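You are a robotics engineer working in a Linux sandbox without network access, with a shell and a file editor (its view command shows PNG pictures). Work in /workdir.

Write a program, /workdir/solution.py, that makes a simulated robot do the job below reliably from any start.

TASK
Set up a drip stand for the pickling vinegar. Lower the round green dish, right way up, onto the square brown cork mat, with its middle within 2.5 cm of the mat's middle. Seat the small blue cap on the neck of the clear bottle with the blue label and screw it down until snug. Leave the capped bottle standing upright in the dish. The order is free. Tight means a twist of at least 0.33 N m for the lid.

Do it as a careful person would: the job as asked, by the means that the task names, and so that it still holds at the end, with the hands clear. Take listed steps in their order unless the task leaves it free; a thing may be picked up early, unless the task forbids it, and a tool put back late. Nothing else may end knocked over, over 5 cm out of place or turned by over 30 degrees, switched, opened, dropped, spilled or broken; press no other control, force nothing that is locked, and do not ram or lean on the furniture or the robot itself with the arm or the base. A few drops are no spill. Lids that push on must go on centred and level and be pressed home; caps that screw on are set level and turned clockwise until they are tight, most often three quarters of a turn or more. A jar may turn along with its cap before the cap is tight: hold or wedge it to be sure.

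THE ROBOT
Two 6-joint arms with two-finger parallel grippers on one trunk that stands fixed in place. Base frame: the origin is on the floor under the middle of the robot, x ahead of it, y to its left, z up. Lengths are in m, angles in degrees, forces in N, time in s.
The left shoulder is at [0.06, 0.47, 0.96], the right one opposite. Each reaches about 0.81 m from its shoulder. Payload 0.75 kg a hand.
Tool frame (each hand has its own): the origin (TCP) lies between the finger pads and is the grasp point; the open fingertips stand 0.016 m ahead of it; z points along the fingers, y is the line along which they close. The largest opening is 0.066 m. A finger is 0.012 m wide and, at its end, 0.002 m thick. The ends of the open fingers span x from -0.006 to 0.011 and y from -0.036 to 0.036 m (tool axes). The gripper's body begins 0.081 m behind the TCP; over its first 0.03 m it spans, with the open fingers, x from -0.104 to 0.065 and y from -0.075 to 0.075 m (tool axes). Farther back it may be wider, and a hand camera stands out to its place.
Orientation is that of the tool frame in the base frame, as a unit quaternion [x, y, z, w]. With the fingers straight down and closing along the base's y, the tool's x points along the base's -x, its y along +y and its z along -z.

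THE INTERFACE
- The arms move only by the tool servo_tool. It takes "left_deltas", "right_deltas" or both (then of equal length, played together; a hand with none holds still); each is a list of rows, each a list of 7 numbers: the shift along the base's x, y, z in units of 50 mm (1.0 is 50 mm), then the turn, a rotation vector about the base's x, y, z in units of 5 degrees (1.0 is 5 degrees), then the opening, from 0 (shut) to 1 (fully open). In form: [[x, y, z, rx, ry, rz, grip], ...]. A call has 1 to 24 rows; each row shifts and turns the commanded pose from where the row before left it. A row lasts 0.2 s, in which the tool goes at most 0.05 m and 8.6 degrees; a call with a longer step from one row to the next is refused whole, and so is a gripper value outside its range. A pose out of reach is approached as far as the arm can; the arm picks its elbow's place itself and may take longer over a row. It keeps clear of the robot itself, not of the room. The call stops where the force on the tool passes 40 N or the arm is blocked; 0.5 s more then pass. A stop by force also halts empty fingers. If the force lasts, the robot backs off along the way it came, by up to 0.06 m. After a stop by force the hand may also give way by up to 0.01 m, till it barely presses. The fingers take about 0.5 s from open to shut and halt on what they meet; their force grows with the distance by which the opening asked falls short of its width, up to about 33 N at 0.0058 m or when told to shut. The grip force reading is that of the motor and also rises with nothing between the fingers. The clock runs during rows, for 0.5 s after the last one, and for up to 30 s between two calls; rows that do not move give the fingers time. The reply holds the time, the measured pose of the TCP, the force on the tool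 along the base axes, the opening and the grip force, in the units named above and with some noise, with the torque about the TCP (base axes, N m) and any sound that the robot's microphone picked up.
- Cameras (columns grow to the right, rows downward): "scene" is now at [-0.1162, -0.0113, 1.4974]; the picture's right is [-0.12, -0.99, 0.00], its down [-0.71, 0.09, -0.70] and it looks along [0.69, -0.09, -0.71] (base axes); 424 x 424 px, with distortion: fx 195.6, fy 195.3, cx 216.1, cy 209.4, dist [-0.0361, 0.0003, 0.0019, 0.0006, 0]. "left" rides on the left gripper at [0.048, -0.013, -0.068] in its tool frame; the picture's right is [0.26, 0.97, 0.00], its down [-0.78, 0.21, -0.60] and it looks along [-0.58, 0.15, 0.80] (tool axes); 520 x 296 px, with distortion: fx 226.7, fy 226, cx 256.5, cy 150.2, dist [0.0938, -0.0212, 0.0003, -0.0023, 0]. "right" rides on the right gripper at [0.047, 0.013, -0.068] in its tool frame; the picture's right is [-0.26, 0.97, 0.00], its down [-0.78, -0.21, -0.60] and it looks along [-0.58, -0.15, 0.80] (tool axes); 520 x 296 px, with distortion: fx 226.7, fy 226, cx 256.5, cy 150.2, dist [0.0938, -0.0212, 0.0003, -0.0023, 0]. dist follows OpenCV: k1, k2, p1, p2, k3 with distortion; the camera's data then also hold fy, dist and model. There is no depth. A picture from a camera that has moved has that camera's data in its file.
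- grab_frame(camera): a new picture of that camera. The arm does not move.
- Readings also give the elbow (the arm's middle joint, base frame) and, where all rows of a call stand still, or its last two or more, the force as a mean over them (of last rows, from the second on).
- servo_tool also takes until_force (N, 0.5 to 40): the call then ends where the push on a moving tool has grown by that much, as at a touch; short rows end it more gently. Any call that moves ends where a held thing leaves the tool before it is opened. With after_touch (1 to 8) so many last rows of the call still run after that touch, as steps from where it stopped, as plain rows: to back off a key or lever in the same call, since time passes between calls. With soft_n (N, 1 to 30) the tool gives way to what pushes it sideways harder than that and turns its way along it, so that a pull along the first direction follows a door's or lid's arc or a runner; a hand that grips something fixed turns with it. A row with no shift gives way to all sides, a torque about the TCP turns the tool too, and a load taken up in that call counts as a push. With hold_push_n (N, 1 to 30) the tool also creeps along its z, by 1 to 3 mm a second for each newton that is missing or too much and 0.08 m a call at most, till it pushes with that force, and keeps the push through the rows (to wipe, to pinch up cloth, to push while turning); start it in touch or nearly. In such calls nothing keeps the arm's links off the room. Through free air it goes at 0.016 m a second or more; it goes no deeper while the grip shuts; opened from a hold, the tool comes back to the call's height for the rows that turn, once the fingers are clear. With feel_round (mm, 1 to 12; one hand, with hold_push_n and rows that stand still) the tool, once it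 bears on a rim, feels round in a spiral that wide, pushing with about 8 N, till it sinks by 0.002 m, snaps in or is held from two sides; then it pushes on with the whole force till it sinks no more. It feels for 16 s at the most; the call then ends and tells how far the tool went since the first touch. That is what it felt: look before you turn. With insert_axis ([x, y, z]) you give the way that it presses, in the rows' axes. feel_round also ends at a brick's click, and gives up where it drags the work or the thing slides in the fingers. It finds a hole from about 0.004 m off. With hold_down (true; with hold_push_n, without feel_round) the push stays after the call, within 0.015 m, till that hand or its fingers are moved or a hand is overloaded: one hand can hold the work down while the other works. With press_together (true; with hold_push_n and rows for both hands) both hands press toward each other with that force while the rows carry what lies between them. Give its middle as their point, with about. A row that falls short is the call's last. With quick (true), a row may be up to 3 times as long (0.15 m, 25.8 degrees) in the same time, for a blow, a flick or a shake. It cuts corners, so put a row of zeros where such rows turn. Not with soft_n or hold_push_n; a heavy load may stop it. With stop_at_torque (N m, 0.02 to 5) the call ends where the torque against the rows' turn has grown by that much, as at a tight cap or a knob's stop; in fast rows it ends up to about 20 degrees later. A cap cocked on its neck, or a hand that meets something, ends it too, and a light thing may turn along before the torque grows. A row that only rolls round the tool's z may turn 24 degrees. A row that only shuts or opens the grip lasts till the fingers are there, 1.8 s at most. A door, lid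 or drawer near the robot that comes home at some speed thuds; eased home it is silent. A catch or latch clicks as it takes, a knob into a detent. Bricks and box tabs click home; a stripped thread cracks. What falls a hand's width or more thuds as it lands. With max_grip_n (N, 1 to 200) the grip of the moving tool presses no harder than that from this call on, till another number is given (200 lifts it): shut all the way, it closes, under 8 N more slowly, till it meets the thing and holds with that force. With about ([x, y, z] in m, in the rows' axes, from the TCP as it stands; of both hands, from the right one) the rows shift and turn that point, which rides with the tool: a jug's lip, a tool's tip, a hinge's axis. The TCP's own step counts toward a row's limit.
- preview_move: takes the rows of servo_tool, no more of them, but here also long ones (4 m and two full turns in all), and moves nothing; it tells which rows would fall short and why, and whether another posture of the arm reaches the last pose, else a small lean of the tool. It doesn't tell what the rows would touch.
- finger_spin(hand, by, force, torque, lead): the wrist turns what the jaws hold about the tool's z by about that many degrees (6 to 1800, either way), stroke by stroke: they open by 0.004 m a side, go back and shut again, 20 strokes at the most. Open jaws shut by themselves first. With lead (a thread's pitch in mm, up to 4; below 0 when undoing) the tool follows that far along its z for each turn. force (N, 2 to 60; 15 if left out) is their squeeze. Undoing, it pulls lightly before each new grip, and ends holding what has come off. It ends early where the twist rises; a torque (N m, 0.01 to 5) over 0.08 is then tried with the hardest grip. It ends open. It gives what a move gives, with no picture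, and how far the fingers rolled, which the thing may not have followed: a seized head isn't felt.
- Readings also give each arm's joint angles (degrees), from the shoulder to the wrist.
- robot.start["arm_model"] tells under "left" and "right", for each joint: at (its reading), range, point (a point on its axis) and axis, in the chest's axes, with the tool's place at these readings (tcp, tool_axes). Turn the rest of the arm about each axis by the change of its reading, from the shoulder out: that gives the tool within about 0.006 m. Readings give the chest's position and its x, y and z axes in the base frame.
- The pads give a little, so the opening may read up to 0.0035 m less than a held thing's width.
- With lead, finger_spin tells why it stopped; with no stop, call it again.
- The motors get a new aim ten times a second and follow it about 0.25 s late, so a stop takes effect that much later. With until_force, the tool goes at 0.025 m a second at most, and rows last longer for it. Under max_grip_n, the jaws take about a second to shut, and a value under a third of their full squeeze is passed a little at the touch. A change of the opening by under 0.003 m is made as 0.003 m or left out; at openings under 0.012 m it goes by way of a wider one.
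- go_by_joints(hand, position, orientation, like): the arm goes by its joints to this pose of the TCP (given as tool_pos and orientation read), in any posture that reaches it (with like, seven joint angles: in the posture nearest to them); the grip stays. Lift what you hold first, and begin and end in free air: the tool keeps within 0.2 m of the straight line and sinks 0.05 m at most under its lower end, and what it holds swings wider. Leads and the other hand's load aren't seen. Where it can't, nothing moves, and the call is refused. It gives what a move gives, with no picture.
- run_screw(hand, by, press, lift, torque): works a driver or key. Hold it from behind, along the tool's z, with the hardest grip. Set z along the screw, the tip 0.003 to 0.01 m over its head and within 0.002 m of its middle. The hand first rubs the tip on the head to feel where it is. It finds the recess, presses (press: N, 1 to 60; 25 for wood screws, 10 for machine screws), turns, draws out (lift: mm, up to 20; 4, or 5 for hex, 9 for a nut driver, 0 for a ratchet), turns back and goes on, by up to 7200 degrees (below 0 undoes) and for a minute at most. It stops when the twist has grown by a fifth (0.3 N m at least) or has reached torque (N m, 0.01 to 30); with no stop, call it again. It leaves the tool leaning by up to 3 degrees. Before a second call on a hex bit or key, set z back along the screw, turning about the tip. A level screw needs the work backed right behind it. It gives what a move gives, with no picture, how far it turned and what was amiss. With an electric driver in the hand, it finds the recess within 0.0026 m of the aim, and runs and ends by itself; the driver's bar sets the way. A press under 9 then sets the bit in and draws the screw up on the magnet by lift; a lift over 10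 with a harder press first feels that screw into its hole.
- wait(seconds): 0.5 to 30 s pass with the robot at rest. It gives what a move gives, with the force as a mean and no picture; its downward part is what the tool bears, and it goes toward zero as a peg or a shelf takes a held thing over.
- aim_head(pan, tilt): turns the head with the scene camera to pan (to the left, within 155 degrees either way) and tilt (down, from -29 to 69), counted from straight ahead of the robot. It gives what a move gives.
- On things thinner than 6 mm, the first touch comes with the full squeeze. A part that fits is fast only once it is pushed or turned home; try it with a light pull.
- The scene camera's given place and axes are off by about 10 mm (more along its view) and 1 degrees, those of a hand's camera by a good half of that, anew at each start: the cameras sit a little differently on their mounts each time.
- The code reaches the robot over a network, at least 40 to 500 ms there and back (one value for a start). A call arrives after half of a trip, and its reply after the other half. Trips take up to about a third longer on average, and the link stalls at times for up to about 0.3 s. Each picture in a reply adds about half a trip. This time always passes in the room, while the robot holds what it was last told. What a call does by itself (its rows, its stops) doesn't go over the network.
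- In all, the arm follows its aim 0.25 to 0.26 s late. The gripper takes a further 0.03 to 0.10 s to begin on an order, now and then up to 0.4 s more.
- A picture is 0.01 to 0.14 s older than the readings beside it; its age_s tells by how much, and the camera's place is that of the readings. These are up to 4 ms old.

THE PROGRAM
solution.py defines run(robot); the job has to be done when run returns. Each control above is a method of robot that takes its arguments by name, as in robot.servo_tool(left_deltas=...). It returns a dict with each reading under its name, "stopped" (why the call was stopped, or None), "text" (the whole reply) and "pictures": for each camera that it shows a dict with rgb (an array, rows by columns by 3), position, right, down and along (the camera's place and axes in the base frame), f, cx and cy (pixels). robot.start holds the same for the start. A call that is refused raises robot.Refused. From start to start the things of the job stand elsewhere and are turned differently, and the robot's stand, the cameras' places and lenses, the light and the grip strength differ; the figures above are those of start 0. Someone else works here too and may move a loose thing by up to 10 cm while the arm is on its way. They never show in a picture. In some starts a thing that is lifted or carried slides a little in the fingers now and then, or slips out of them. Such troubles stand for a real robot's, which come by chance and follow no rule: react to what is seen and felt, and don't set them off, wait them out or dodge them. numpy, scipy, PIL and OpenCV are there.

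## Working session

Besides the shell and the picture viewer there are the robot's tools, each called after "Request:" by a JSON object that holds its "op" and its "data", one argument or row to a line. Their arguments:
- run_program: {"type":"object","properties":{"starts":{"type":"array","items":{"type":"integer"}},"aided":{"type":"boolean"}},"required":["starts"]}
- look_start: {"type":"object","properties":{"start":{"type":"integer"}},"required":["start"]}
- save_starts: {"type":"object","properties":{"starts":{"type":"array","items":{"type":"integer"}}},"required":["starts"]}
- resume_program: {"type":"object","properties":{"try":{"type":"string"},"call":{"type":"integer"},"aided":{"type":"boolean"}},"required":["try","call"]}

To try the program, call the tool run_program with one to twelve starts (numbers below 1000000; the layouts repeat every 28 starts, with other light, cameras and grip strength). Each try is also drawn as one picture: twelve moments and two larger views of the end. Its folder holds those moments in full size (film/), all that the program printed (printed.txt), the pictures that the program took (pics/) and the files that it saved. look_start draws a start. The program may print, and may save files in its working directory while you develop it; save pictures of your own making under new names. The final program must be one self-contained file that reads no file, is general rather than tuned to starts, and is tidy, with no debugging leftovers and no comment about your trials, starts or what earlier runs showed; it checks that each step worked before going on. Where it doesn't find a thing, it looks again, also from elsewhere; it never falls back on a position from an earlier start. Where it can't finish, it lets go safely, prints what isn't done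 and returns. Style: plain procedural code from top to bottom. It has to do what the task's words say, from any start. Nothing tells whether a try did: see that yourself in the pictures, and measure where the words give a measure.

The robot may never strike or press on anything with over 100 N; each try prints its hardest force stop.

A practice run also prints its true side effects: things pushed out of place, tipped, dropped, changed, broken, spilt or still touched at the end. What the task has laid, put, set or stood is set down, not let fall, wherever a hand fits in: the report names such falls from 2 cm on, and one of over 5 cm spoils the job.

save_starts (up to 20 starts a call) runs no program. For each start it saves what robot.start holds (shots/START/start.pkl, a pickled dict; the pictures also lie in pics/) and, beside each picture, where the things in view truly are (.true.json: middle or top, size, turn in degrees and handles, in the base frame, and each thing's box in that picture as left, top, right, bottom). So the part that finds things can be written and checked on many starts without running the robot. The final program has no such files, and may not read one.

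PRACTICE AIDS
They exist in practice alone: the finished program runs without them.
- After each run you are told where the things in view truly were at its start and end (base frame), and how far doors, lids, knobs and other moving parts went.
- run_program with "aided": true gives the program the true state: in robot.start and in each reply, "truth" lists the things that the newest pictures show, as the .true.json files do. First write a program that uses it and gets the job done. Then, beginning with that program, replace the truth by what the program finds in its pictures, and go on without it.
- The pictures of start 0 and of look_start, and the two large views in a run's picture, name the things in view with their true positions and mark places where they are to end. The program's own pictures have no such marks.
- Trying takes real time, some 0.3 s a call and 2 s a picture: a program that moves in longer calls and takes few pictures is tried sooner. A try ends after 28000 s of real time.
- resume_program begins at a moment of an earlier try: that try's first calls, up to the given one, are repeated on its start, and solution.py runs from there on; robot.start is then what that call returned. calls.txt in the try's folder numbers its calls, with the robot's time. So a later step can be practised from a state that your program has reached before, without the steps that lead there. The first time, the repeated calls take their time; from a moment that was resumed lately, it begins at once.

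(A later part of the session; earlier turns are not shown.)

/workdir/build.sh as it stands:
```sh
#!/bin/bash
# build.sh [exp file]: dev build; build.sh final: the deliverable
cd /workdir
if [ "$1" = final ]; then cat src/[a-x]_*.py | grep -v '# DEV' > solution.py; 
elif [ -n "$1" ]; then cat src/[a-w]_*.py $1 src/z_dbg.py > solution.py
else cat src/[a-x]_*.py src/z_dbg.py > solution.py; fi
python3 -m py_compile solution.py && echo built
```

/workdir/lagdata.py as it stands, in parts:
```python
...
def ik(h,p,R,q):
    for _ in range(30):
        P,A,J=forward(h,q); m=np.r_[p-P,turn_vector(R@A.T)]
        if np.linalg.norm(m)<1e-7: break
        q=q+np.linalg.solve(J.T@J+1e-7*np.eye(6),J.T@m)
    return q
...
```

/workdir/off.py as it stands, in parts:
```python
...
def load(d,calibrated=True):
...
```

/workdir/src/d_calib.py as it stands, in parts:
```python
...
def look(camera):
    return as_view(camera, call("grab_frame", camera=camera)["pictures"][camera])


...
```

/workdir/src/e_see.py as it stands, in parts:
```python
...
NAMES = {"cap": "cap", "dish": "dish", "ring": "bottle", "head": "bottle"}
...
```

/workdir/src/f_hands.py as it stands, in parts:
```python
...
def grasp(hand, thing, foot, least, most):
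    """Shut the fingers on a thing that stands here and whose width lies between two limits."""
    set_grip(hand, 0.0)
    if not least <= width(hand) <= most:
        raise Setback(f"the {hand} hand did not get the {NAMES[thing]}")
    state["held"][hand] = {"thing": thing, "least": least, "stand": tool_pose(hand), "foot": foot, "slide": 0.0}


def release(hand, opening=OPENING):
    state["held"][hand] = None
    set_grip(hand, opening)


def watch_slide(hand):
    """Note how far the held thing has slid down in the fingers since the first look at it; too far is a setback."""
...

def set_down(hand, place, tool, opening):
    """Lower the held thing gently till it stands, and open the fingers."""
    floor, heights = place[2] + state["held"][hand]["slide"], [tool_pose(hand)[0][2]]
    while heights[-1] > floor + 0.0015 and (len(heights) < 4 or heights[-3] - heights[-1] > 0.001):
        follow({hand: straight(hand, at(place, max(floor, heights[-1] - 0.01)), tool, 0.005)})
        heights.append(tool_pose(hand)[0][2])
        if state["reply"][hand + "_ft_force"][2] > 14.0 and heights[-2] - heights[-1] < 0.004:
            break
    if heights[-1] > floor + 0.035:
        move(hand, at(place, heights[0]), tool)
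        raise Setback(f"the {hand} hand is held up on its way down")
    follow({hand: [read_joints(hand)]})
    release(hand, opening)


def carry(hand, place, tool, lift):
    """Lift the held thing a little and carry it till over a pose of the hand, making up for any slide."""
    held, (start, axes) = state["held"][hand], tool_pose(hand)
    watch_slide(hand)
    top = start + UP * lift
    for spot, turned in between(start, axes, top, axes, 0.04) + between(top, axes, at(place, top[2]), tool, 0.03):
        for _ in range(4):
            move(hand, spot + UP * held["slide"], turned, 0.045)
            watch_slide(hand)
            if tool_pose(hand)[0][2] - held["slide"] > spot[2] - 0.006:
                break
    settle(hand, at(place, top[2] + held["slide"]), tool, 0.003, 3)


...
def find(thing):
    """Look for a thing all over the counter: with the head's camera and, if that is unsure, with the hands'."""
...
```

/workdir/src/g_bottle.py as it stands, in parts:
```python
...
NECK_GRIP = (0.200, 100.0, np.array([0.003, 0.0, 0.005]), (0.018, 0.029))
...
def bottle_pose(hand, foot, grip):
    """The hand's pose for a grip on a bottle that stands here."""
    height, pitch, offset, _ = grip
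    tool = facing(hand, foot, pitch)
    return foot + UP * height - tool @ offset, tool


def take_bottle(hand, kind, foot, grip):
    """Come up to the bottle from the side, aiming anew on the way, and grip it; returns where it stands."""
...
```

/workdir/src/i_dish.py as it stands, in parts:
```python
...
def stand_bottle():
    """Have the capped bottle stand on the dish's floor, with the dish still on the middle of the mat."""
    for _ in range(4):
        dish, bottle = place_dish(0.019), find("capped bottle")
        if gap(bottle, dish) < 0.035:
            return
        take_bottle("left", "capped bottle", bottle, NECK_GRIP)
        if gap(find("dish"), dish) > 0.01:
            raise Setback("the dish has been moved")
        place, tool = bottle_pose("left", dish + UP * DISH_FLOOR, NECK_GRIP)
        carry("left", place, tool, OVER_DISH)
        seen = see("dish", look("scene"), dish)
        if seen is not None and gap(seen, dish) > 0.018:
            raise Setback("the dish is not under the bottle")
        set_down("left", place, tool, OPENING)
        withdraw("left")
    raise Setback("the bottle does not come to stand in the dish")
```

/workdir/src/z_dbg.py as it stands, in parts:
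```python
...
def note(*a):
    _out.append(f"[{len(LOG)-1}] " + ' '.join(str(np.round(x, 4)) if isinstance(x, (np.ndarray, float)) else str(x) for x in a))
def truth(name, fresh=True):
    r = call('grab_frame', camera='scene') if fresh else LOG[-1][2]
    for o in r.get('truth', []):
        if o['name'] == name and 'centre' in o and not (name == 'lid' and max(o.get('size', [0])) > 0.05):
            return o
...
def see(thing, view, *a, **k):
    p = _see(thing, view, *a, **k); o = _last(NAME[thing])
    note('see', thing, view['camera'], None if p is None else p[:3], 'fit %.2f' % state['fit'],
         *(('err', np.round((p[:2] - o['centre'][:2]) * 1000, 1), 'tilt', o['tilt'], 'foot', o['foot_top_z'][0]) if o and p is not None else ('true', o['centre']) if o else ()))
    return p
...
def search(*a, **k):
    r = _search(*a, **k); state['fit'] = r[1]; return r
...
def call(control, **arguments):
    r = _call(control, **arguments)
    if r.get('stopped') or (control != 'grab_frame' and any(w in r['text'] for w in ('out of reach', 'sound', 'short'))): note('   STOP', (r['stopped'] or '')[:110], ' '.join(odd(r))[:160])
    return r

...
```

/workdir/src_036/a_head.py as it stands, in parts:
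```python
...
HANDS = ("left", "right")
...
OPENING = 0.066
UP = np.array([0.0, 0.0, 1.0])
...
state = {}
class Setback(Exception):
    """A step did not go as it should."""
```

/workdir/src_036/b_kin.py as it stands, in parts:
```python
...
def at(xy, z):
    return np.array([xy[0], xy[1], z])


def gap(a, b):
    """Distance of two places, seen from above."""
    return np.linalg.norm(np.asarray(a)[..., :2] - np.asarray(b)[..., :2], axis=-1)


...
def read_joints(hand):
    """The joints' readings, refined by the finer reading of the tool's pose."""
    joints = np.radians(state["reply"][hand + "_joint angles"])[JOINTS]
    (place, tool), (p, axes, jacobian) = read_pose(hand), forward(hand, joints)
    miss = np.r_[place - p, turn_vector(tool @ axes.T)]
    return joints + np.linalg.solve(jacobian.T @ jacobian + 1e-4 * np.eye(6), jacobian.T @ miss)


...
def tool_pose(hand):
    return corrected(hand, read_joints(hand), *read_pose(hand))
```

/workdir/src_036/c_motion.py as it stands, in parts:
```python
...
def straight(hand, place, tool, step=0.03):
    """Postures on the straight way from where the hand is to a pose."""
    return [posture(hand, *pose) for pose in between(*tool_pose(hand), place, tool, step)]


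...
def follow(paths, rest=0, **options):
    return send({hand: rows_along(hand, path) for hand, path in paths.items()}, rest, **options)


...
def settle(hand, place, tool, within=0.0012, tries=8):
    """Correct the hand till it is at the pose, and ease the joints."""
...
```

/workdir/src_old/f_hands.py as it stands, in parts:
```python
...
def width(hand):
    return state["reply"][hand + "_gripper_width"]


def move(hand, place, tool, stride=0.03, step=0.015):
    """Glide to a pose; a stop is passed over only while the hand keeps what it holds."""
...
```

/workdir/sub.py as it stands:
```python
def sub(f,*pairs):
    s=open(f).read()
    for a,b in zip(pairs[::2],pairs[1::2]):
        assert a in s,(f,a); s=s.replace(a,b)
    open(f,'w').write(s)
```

```bash
cd /workdir && cat > /tmp/ed.py <<'EOF'
import sys; sys.path.insert(0,'/workdir')
s=open('src/f_hands.py').read()
a=s.index('def set_down'); b=s.index('def carry')
s=s[:a]+'''def lower(hand, place, tool):
    """Lower the hand gently to a pose, or till it bears; returns how far above the pose it stays."""
    heights = [tool_pose(hand)[0][2]]
    while heights[-1] > place[2] + 0.0015 and (len(heights) < 4 or heights[-3] - heights[-1] > 0.001):
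        follow({hand: straight(hand, at(place, max(place[2], heights[-1] - 0.01)), tool, 0.005)})
        heights.append(tool_pose(hand)[0][2])
        if state["reply"][hand + "_ft_force"][2] > 14.0 and heights[-2] - heights[-1] < 0.004:
            break
    follow({hand: [read_joints(hand)]})
    return heights[-1] - place[2]


def set_down(hand, place, tool, opening):
    """Lower the held thing till it stands, and open the fingers."""
    height, slide = tool_pose(hand)[0][2], state["held"][hand]["slide"]
    if lower(hand, place + UP * slide, tool) > 0.035:
        move(hand, at(place, height), tool)
        raise Setback(f"the {hand} hand is held up on its way down")
    if 0.003 < slide < 0.02:
        # What has slid may hang on a finger's edge: the loosened fingers go down to where they first gripped.
        release(hand, width(hand) + 0.004)
        lower(hand, place - UP * 0.002, tool)
    release(hand, opening)


'''+s[b:]
open('src/f_hands.py','w').write(s)
EOF
python3 /tmp/ed.py; cat > exp10.py <<'EOF'
SRC = '/workdir/runs/043_start152'
def run(robot):
    s = pickle.load(open(SRC + '/state.pkl', 'rb'))
    state.update(s); state.update(robot=robot, reply=robot.start, lead={h: np.zeros(6) for h in HANDS}, held={h: None for h in HANDS}, grip={'left': 1.0, 'right': 1.0})
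    call('wait', seconds=0.5); state['seen'].pop('dish'); find('mat'); find('dish')
    def B():
        o = truth('condiment bottle'); return np.array(o['centre']), o['tilt']
    foot = take_bottle('left', 'capped bottle', find('capped bottle'), NECK_GRIP)
    for trial in range(16):
        place, tool = tool_pose('left'); held = state['held']['left']; watch_slide('left'); b0, _ = B()
        call('servo_tool', left_deltas=[[0] * 7] * 2, max_grip_n=1)
        move('left', place + UP * (0.012, 0.016, 0.02, 0.014)[trial % 4], tool)
        w1 = width('left'); call('servo_tool', left_deltas=[[0] * 7] * 3, max_grip_n=200)
        move('left', place + UP * 0.03, tool)
        try: watch_slide('left')
        except Setback: pass
        b1, t1 = B(); true = tool_pose('left')[0][2] - place[2] - (b1[2] - b0[2]); slide = held['slide']; w2 = width('left')
        new = trial // 4 % 2
        if new: set_down('left', place, tool, OPENING)
        else: lower('left', place + UP * slide, tool); release('left')
        b2, t2 = B(); move('left', tool_pose('left')[0] + UP * 0.012, tool); b3, t3 = B()
        note('TRIAL', 'new' if new else 'old', 'slide %.0f true %.0f w %.1f %.1f' % (slide * 1e3, true * 1e3, w1 * 1e3, w2 * 1e3), 'after', np.round((b2 - b0) * 1e3), t2, 'raised', np.round((b3 - b0) * 1e3), t3)
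        lower('left', place - UP * 0.002, tool)
        seen = see('head', look('left'), foot, 0.03)
        if seen is None or t3 > 20: break
        foot = seen; place, tool = bottle_pose('left', foot, NECK_GRIP); move('left', place, tool); settle('left', place, tool)
        grasp('left', 'head', see('head', look('left'), foot, 0.015), *NECK_GRIP[3])
    release('left')
EOF
./build.sh exp10.py
```

```text
built
```

Request:
{"op": "resume_program", "data": {
  "try": "043_start152",
  "call": 305,
  "aided": true
}}

```text
start 152: the program ran to its end; ended at 731 s after 481 calls; force stops 0; side effects: none; picture: runs/047_start152/film.png
truly, at the start (base frame, m): nut dish middle [0.385, -0.245, 0.93], turned 155.0 degrees; cork trivet middle [0.426, -0.049, 0.913], turned 90.0 degrees; condiment bottle middle [0.382, 0.153, 1.026], turned 132.0 degrees; nut dish top [0.385, -0.245, 0.914], turned 155.0 degrees; apple ring middle [0.31, -0.53, 0.913], turned -90.0 degrees; apple ring middle [0.385, -0.53, 0.913], turned -90.0 degrees; lid middle [0.37, 0.32, 0.919], turned -90.0 degrees; apple ring middle [0.46, -0.53, 0.913], turned -90.0 degrees; popping corn cup middle [0.34, 0.7, 0.94], turned -90.0 degrees; lid middle [0.63, -0.485, 0.999], turned -90.0 degrees; screw-top jelly jar middle [0.63, -0.485, 0.956], turned -90.0 degrees; popper switch middle [0.463, 0.78, 0.954], turned to 0.0 degrees (shut 0.0, open 60.0); pint canning jar middle [0.6, -0.255, 0.971], turned -90.0 degrees; dehydrator top tray middle [0.597, -0.76, 1.077], slid to 0.0 (shut 0.0, open 0.19); jar cabinet right drawer middle [0.462, 0.474, 0.755], slid to 0.0 (shut 0.0, open 0.368); window cabinet right drawer middle [0.463, -0.484, 0.756], slid to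 0.0 (shut 0.0, open 0.368)
truly, at the end (base frame, m): nut dish middle [0.422, -0.045, 0.936], turned 175.0 degrees; cork trivet middle [0.426, -0.048, 0.913], turned 90.0 degrees; condiment bottle middle [0.367, 0.179, 1.026], turned 121.0 degrees; nut dish top [0.422, -0.045, 0.92], turned 175.0 degrees; lid middle [0.367, 0.179, 1.138], turned 54.0 degrees; apple ring middle [0.31, -0.53, 0.913], turned -90.0 degrees; apple ring middle [0.385, -0.53, 0.913], turned -90.0 degrees; apple ring middle [0.46, -0.53, 0.913], turned -90.0 degrees; tongs middle [0.586, -0.039, 0.925], turned -80.0 degrees; lid middle [0.63, -0.485, 0.999], turned -90.0 degrees; screw-top jelly jar middle [0.63, -0.485, 0.956], turned -90.0 degrees; dehydrator top tray middle [0.597, -0.76, 1.077], slid to 0.0 (shut 0.0, open 0.19); window cabinet left drawer middle [0.463, -0.056, 0.756], slid to 0.0 (shut 0.0, open 0.368); funnel middle [0.7, -0.055, 0.972], turned -90.0 degrees
truly, parts that move: popper switch turns from 0 (shut) to 60 (open) degrees: 0 at the start, 0 to 0 on the way, 0 at the end; dehydrator top tray slides from 0 (shut) to 190 (open) mm: 0 at the start, 0 to 0 on the way, 0 at the end; jar cabinet right drawer slides from 0 (shut) to 368 (open) mm: 0 at the start, 0 to 0 on the way, 0 at the end; window cabinet right drawer slides from 0 (shut) to 368 (open) mm: 0 at the start, 0 to 0 on the way, 0 at the end; dehydrator middle tray slides from 0 (shut) to 190 (open) mm: 0 at the start, 0 to 0 on the way, 0 at the end; blind slat turns from 0 (shut) to 72 (open) degrees: 0 at the start, 0 to 0 on the way, 0 at the end; blind slat turns from 0 (shut) to 72 (open) degrees: 0 at the start, 0 to 0 on the way, 0 at the end; blind slat turns from 0 (shut) to 72 (open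) degrees: 0 at the start, 0 to 0 on the way, 0 at the end
```

```bash
cd /workdir && grep -E 'TRIAL|SETB|STOP|Error' runs/047_start152/notes.txt | cut -c1-170
```

```text
[35] TRIAL old slide 6 true 11 w 26.5 26.9 after [ 5.  9. -1.] 0 raised [ 5.  9. -1.] 0
[67] TRIAL old slide 9 true 10 w 25.8 25.4 after [ 1. -2.  0.] 0 raised [ 1. -2.  0.] 0
[97] TRIAL old slide 6 true 8 w 25.8 25.2 after [ 4. -4.  0.] 0 raised [ 4. -4.  0.] 0
[113]    STOP stopped in row 1 (left hand): the held thing left the tool; the commanded pose is now the measured one stopped in row 1 (left hand): the held thing left the
[125] TRIAL old slide 7 true 11 w 25.4 25.0 after [ 4. -2. -1.] 0 raised [ 4. -2. -1.] 0
[152] TRIAL new slide 0 true 2 w 26.0 25.6 after [ 2. -2. -1.] 0 raised [ 2. -2. -1.] 0
[182] TRIAL new slide 4 true 8 w 25.8 25.4 after [ 3. -1. -1.] 0 raised [ 3. -1. -1.] 0
[210] TRIAL new slide 6 true 10 w 25.6 25.2 after [ 2. -3. -1.] 0 raised [ 2. -3. -1.] 0
[238] TRIAL new slide 1 true 5 w 25.8 25.4 after [ 1. -2. -1.] 0 raised [ 1. -2. -1.] 0
[266] TRIAL old slide 0 true 3 w 26.0 25.6 after [ 3.  0. -1.] 0 raised [ 3.  0. -1.] 0
[293] TRIAL old slide 4 true 8 w 25.8 25.2 after [ 3. -2. -1.] 0 raised [ 3. -2. -1.] 0
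[321] TRIAL old slide 6 true 10 w 25.6 25.2 after [8. 7. 1.] 5 raised [ 2. -3.  0.] 1
[350] TRIAL old slide 3 true 6 w 25.8 25.4 after [ 3. -2. -1.] 0 raised [ 3. -2. -1.] 0
[378] TRIAL new slide 0 true 2 w 25.8 25.6 after [ 2. -1. -1.] 0 raised [ 2. -1. -1.] 0
[408] TRIAL new slide 6 true 9 w 25.6 25.4 after [ 3. -3. -1.] 0 raised [ 3. -3. -1.] 0
[438] TRIAL new slide 6 true 11 w 25.6 25.2 after [-2.  2. -1.] 0 raised [-2.  2. -1.] 0
[471] TRIAL new slide 10 true 12 w 25.8 25.2 after [ 2.  0. -1.] 0 raised [ 2.  0. -1.] 0
```

```bash
cd /workdir && python3 - <<'EOF'
s=open('exp10.py').read()
s=s.replace("range(16)","range(30)").replace("""        call('servo_tool', left_deltas=[[0] * 7] * 2, max_grip_n=1)
        move('left', place + UP * (0.012, 0.016, 0.02, 0.014)[trial % 4], tool)
""","""        move('left', place + UP * (0.008, 0.014, 0.004, 0.011, 0.016)[trial % 5], tool)
        call('servo_tool', left_deltas=[[0] * 7] * 2, max_grip_n=1)
        move('left', place + UP * 0.022, tool)
""").replace("new = trial // 4 % 2","new = trial % 3")
open('exp10.py','w').write(s)
EOF
./build.sh exp10.py
```

```text
built
```

Request:
{"op": "resume_program", "data": {
  "try": "043_start152",
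  "call": 305,
  "aided": true
}}

```text
start 152: the program ran to its end; ended at 1102 s after 959 calls; force stops 0; side effects: none; picture: runs/048_start152/film.png
truly, at the start (base frame, m): nut dish middle [0.385, -0.245, 0.93], turned 155.0 degrees; cork trivet middle [0.426, -0.049, 0.913], turned 90.0 degrees; condiment bottle middle [0.382, 0.153, 1.026], turned 132.0 degrees; nut dish top [0.385, -0.245, 0.914], turned 155.0 degrees; apple ring middle [0.31, -0.53, 0.913], turned -90.0 degrees; apple ring middle [0.385, -0.53, 0.913], turned -90.0 degrees; lid middle [0.37, 0.32, 0.919], turned -90.0 degrees; apple ring middle [0.46, -0.53, 0.913], turned -90.0 degrees; popping corn cup middle [0.34, 0.7, 0.94], turned -90.0 degrees; lid middle [0.63, -0.485, 0.999], turned -90.0 degrees; screw-top jelly jar middle [0.63, -0.485, 0.956], turned -90.0 degrees; popper switch middle [0.463, 0.78, 0.954], turned to 0.0 degrees (shut 0.0, open 60.0); pint canning jar middle [0.6, -0.255, 0.971], turned -90.0 degrees; dehydrator top tray middle [0.597, -0.76, 1.077], slid to 0.0 (shut 0.0, open 0.19); jar cabinet right drawer middle [0.462, 0.474, 0.755], slid to 0.0 (shut 0.0, open 0.368); window cabinet right drawer middle [0.463, -0.484, 0.756], slid to 0.0 (shut 0.0, open 0.368)
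truly, at the end (base frame, m): nut dish middle [0.422, -0.045, 0.936], turned 175.0 degrees; cork trivet middle [0.426, -0.048, 0.913], turned 90.0 degrees; condiment bottle middle [0.344, 0.2, 1.026], turned 122.0 degrees; nut dish top [0.422, -0.045, 0.92], turned 175.0 degrees; lid middle [0.344, 0.2, 1.138], turned 55.0 degrees; apple ring middle [0.31, -0.53, 0.913], turned -90.0 degrees; apple ring middle [0.385, -0.53, 0.913], turned -90.0 degrees; apple ring middle [0.46, -0.53, 0.913], turned -90.0 degrees; tongs middle [0.586, -0.039, 0.925], turned -80.0 degrees; lid middle [0.63, -0.485, 0.999], turned -90.0 degrees; screw-top jelly jar middle [0.63, -0.485, 0.956], turned -90.0 degrees; dehydrator top tray middle [0.597, -0.76, 1.077], slid to 0.0 (shut 0.0, open 0.19)
truly, parts that move: popper switch turns from 0 (shut) to 60 (open) degrees: 0 at the start, 0 to 0 on the way, 0 at the end; dehydrator top tray slides from 0 (shut) to 190 (open) mm: 0 at the start, 0 to 0 on the way, 0 at the end; jar cabinet right drawer slides from 0 (shut) to 368 (open) mm: 0 at the start, 0 to 0 on the way, 0 at the end; window cabinet right drawer slides from 0 (shut) to 368 (open) mm: 0 at the start, 0 to 0 on the way, 0 at the end; popper hood turns from 0 (shut) to 100 (open) degrees: -0 at the start, -0 to -0 on the way, -0 at the end
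```

```bash
cd /workdir && grep -E 'TRIAL|SETB|Error' runs/048_start152/notes.txt | cut -c1-170 | sort -k3,3 -s
```

```text
[69] TRIAL new slide 5 true 9 w 25.4 24.8 after [-1.  1. -1.] 0 raised [-1.  1. -1.] 0
[101] TRIAL new slide 8 true 11 w 25.4 25.0 after [ 1.  1. -1.] 0 raised [ 1.  1. -1.] 0
[161] TRIAL new slide 7 true 10 w 25.4 25.2 after [ 0.  0. -1.] 0 raised [ 0.  0. -1.] 0
[194] TRIAL new slide 6 true 9 w 25.4 25.0 after [-1.  2. -1.] 0 raised [-1.  2. -1.] 0
[255] TRIAL new slide 8 true 11 w 25.6 25.2 after [ 2.  0. -1.] 0 raised [ 2.  0. -1.] 0
[287] TRIAL new slide 6 true 10 w 25.0 24.4 after [-2.  6. -1.] 0 raised [-2.  6. -1.] 0
[349] TRIAL new slide 7 true 10 w 25.4 24.6 after [-1.  2. -1.] 0 raised [-1.  2. -1.] 0
[380] TRIAL new slide 5 true 10 w 25.6 25.2 after [-1.  2. -1.] 0 raised [-1.  2. -1.] 0
[441] TRIAL new slide 7 true 9 w 25.6 25.2 after [0. 0. 0.] 0 raised [0. 0. 0.] 0
[473] TRIAL new slide 12 true 12 w 25.6 25.2 after [ 5.  5. -1.] 0 raised [ 5.  5. -1.] 0
[537] TRIAL new slide 6 true 8 w 25.6 25.2 after [1. 1. 0.] 0 raised [1. 1. 0.] 0
[570] TRIAL new slide 8 true 11 w 25.6 25.2 after [ 5. -1.  0.] 0 raised [ 5. -1.  0.] 0
[631] TRIAL new slide 9 true 10 w 25.6 25.2 after [ 4. -4. -1.] 0 raised [ 4. -4. -1.] 0
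[667] TRIAL new slide 8 true 11 w 25.6 25.2 after [ 1. -2. -1.] 0 raised [ 1. -2. -1.] 0
[731] TRIAL new slide 10 true 11 w 25.6 25.2 after [ 1. -3. -1.] 0 raised [ 1. -3. -1.] 0
[765] TRIAL new slide 8 true 11 w 25.6 25.2 after [ 1. -1. -1.] 0 raised [ 1. -1. -1.] 0
[827] TRIAL new slide 10 true 12 w 25.6 25.2 after [ 2.  0. -1.] 0 raised [ 2.  0. -1.] 0
[860] TRIAL new slide 6 true 8 w 25.6 25.2 after [1. 0. 0.] 0 raised [1. 0. 0.] 0
[918] TRIAL new slide 0 true 10 w 25.6 25.2 after [ 3.  2. -2.] 0 raised [ 3.  2. -2.] 0
[949] TRIAL new slide 4 true 10 w 25.2 25.0 after [-1.  2. -1.] 0 raised [-1.  2. -1.] 0
[38] TRIAL old slide 7 true 9 w 25.6 25.2 after [-1.  2. -1.] 0 raised [-1.  2. -1.] 0
[130] TRIAL old slide 4 true 10 w 25.6 25.0 after [ 1.  1. -1.] 0 raised [ 1.  1. -1.] 0
[224] TRIAL old slide 4 true 8 w 25.6 25.0 after [-4.  6. -1.] 0 raised [-4.  6. -1.] 0
[318] TRIAL old slide 4 true 12 w 25.0 24.4 after [ 3. -3. -1.] 0 raised [ 3. -3. -1.] 0
[406] TRIAL old slide 6 true 8 w 25.6 25.2 after [ 4. -2.  0.] 0 raised [ 4. -2.  0.] 0
[503] TRIAL old slide 9 true 10 w 25.6 25.2 after [0. 2. 0.] 0 raised [0. 2. 0.] 0
[599] TRIAL old slide 8 true 10 w 25.6 25.2 after [ 0.  1. -1.] 0 raised [ 0.  1. -1.] 0
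[698] TRIAL old slide 8 true 11 w 25.6 25.2 after [0. 0. 0.] 0 raised [0. 0. 0.] 0
[794] TRIAL old slide 6 true 9 w 25.6 25.2 after [ 1.  0. -1.] 0 raised [ 1.  0. -1.] 0
[887] TRIAL old slide 9 true 11 w 25.6 25.2 after [-7. -9.  1.] 4 raised [-14. -19.   1.] 3
```

```bash
cd /workdir && for d in runs/043_*; do grep -B12 'set_down left' $d/notes.txt | grep 'see dish' | tail -1 | cut -c1-70 | tr '\n' ' '; grep -B1 'carry left' $d/notes.txt | grep 'see dish' | tail -1 | cut -c20-60; done; grep -E 'PECK|turn|miss|see cap left|width' runs/043_start158/notes.txt | cut -c1-130 | head -24
```

```text
[261] see dish scene [ 0.3444 -0.0972  0.916 ] fit 0.46 e [ 0.3482 -0.0987  0.916 ] fit 0.56
[287] see dish scene [ 0.3829 -0.0314  0.916 ] fit 0.55 e [ 0.385  -0.0314  0.916 ] fit 0.61
[351] see dish scene [ 0.4179 -0.0397  0.916 ] fit 0.55 e [ 0.4208 -0.04    0.916 ] fit 0.65
[311] see dish scene [ 0.4324 -0.0142  0.916 ] fit 0.59 e [ 0.4333 -0.0151  0.916 ] fit 0.69
[375] see dish scene [ 0.4653 -0.0059  0.916 ] fit 0.58 e [ 0.4667 -0.0059  0.916 ] fit 0.67
[286] see dish scene [ 0.4199 -0.0557  0.916 ] fit 0.57 e [ 0.4217 -0.056   0.916 ] fit 0.66
[294] see dish scene [0.3758 0.0341 0.916 ] fit 0.55 e [0.379  0.0335 0.916 ] fit 0.61
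[358] see dish scene [0.4107 0.0107 0.916 ] fit 0.50 e [0.414  0.0104 0.916 ] fit 0.56
[325] see dish scene [ 0.406  -0.0116  0.916 ] fit 0.56 e [ 0.4084 -0.0116  0.916 ] fit 0.64
[350] see dish scene [ 0.4063 -0.0705  0.916 ] fit 0.57 e [ 0.4078 -0.0708  0.916 ] fit 0.65
[334] see dish scene [ 0.3432 -0.1073  0.916 ] fit 0.49 e [ 0.3467 -0.1079  0.916 ] fit 0.59
[292] see dish scene [0.4324 0.0901 0.916 ] fit 0.57 e [0.433  0.0904 0.916 ] fit 0.66
[39] see cap left [0.4247 0.2707 0.91  ] fit 0.80
[47] see cap left [0.4247 0.2707 0.91  ] fit 0.80
[48]    width 0.0304 33.0
[89]    width 0.0266 33.5
[117] see cap left [0.4491 0.3287 0.91  ] fit 0.80
[130] see cap left [0.4496 0.3282 0.91  ] fit 0.80
[131]    width 0.0304 33.1
[157]    width 0.0468 32.9
[164] miss [  3.    2.5 -17.4] depth 21.5
[168] miss [  2.   -3.4 -16.7] depth 21.5
[188] PECK r 0.387 off [0. 0.] at [-0.9 -0.8] sank 8.8 [0.3, -3.5, 2.8]
[193]    width 0.0302 33.0
[200] turn 210.0 tw 0.19 rise 0.01 z 1.1555 0.0302 0.0463
[201] turn 216.0 tw 0.22 rise 0.05 z 1.1551 0.0302 0.0463
[202] turn 222.0 tw 0.18 rise 0.08 z 1.1551 0.0302 0.0463
[203] turn 228.0 tw 0.16 rise 0.07 z 1.1550 0.0302 0.0463
[204] turn 234.0 tw 0.08 rise 0.02 z 1.1549 0.0302 0.0463
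[205] turn 240.0 tw 0.13 rise 0.00 z 1.1547 0.0302 0.0461
[206] turn 246.0 tw 0.20 rise 0.01 z 1.1546 0.0302 0.0461
[207] turn 252.0 tw 0.33 rise 0.10 z 1.1545 0.0302 0.0461
[208] turn 254.0 tw 0.34 rise 0.17 z 1.1546 0.0302 0.0457
[209] turn 256.0 tw 0.37 rise 0.23 z 1.1547 0.0302 0.0454
[210] turn 258.0 tw 0.39 rise 0.25 z 1.1545 0.0302 0.0452
[211] turn 260.0 tw 0.43 rise 0.28 z 1.1545 0.0302 0.0452
```

```bash
cd /workdir && cat > /tmp/ed.py <<'EOF'
import sys; sys.path.insert(0,'/workdir')
from sub import sub
sub('src/f_hands.py','''    height, slide = tool_pose(hand)[0][2], state["held"][hand]["slide"]
    if lower(hand, place + UP * slide, tool) > 0.035:''','''    held, height = state["held"][hand], tool_pose(hand)[0][2]
    if lower(hand, place + UP * held["slide"], tool) > 0.035:''',
'''    if 0.003 < slide < 0.02:
        # What has slid may hang on a finger's edge: the loosened fingers go down to where they first gripped.
''','''    if NAMES[held["thing"]] == "bottle" and held["slide"] < 0.02:
        # A bottle that has slid may hang on a finger by its collar: the loosened fingers go down from under that.
''')
sub('src/i_dish.py','''        if gap(find("dish"), dish) > 0.01:
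            raise Setback("the dish has been moved")
''','','if seen is not None and gap(seen, dish) > 0.018:','if seen is None or gap(seen, dish) > 0.012:')
EOF
python3 /tmp/ed.py; grep -h PECK runs/043_*/notes.txt | sed 's/.*sank//' | cut -c1-6 | tr '\n' ' '; cat > solution.py <<'EOF'
def run(robot):
    for c in ('scene','left','right'):
        r=robot.grab_frame(camera=c)
        print(c,[(o['name'],o['centre'],o['tilt']) for o in r['truth'] if o['name'] in('condiment bottle','lid') and 'centre' in o])
EOF
```

```text
 11.0   12.1   -2.1   -1.7   -2.1   -1.7   -2.0   9.5 [  0.1 [  0.4 [  11.8   0.1 [  0.3 [  0.1 [  11.6   11.7   11.1   -0.8   10.6   8.8 [  0.8 [  0.6 [  0.9 [  12.3   11.1   11.6  
```

Request:
{"op": "resume_program", "data": {
  "try": "043_start158",
  "call": 216,
  "aided": true
}}

```text
start 158: the program ran to its end; ended at 259 s after 3 calls; force stops 0; side effects: vinegar bottle is still touched; picture: runs/049_start158/film.png
truly, at the start (base frame, m): nut dish middle [0.396, -0.248, 0.93], turned 126.0 degrees; cork trivet middle [0.406, -0.011, 0.913], turned -3.0 degrees; condiment bottle middle [0.382, 0.192, 1.026], turned -76.0 degrees; nut dish top [0.396, -0.248, 0.914], turned 126.0 degrees; apple ring middle [0.36, -0.58, 0.913], turned -90.0 degrees; popping corn cup middle [0.39, 0.65, 0.94], turned -90.0 degrees; apple ring middle [0.435, -0.58, 0.913], turned -90.0 degrees; lid middle [0.42, 0.27, 0.919], turned -90.0 degrees; apple ring middle [0.51, -0.58, 0.913], turned -90.0 degrees; lid middle [0.625, -0.5, 0.999], turned -90.0 degrees; screw-top jelly jar middle [0.625, -0.5, 0.956], turned -90.0 degrees; popper switch middle [0.513, 0.73, 0.954], turned to 0.0 degrees (shut 0.0, open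 60.0); pint canning jar middle [0.595, -0.27, 0.971], turned -90.0 degrees; popper hood middle [0.598, 0.769, 1.169], turned to -0.0 degrees (shut 0.0, open 100.0); hot air popcorn popper middle [0.599, 0.73, 1.02], turned -90.0 degrees
truly, at the end (base frame, m): nut dish middle [0.396, -0.248, 0.93], turned 126.0 degrees; cork trivet middle [0.406, -0.011, 0.913], turned -3.0 degrees; condiment bottle middle [0.352, 0.219, 1.027], turned -80.0 degrees; nut dish top [0.396, -0.248, 0.914], turned 126.0 degrees; lid middle [0.353, 0.221, 1.138], turned 144.0 degrees; tongs middle [0.581, -0.054, 0.925], turned -80.0 degrees; jar cabinet right drawer middle [0.512, 0.424, 0.755], slid to 0.0 (shut 0.0, open 0.368)
truly, parts that move: popper switch turns from 0 (shut) to 60 (open) degrees: 0 at the start, 0 to 0 on the way, 0 at the end; popper hood turns from 0 (shut) to 100 (open) degrees: -0 at the start, -0 to -0 on the way, -0 at the end; jar cabinet right drawer slides from 0 (shut) to 368 (open) mm: 0 at the start, 0 to 0 on the way, 0 at the end; window cabinet left drawer slides from 0 (shut) to 368 (open) mm: 0 at the start, 0 to 0 on the way, 0 at the end
scene [('condiment bottle', [0.352, 0.219, 1.027], 1), ('lid', [0.353, 0.221, 1.138], 1)]
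left [('condiment bottle', [0.352, 0.219, 1.027], 1), ('lid', [0.353, 0.221, 1.138], 1)]
right [('condiment bottle', [0.352, 0.219, 1.027], 1), ('lid', [0.353, 0.221, 1.138], 1)]
```

```bash
cd /workdir && ./build.sh final && cat > lint.py <<'EOF'
import ast,re,builtins
s=open('solution.py').read(); t=ast.parse(s)
print('lines',s.count('\n'),'long',[i+1 for i,l in enumerate(s.split('\n')) if len(l)>120])
defs=set()
for n in t.body:
    if isinstance(n,(ast.FunctionDef,ast.ClassDef)): defs.add(n.name)
    elif isinstance(n,ast.Assign): defs|={x.id for tg in n.targets for x in ast.walk(tg) if isinstance(x,ast.Name)}
    elif isinstance(n,(ast.Import,ast.ImportFrom)): defs|={a.asname or a.name for a in n.names}
used={x.id for x in ast.walk(t) if isinstance(x,ast.Name) and isinstance(x.ctx,ast.Load)}
print('unused',defs-used)
for f in t.body:
    if isinstance(f,ast.FunctionDef):
        st={x.id for x in ast.walk(f) if isinstance(x,ast.Name) and isinstance(x.ctx,ast.Store)}|{a.arg for x in ast.walk(f) if isinstance(x,ast.arguments) for a in x.args+x.kwonlyargs+[y for y in (x.vararg,x.kwarg) if y]}|{x.name for x in ast.walk(f) if isinstance(x,(ast.ExceptHandler,ast.FunctionDef)) and x.name and x is not f}
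        ld={x.id for x in ast.walk(f) if isinstance(x,ast.Name) and isinstance(x.ctx,ast.Load)}
        if st-ld-{'_'}: print(f.name,'unused local',st-ld-{'_'})
        if ld-st-defs-set(dir(builtins)): print(f.name,'undefined',ld-st-defs-set(dir(builtins)))
        if st&defs: print(f.name,'shadows',st&defs)
print([l for l in s.split('\n') if re.search(r'DEV|note\(|truth|pickle|open\(',l)])
EOF
python3 lint.py; cp solution.py final_050.py; rm -rf src_050; cp -r src src_050
```

```text
built
lines 1264 long []
unused {'run'}
facing shadows {'roll'}
match_grain shadows {'score'}
calibrate shadows {'roll'}
look_from shadows {'roll'}
find shadows {'roll'}
[]
```

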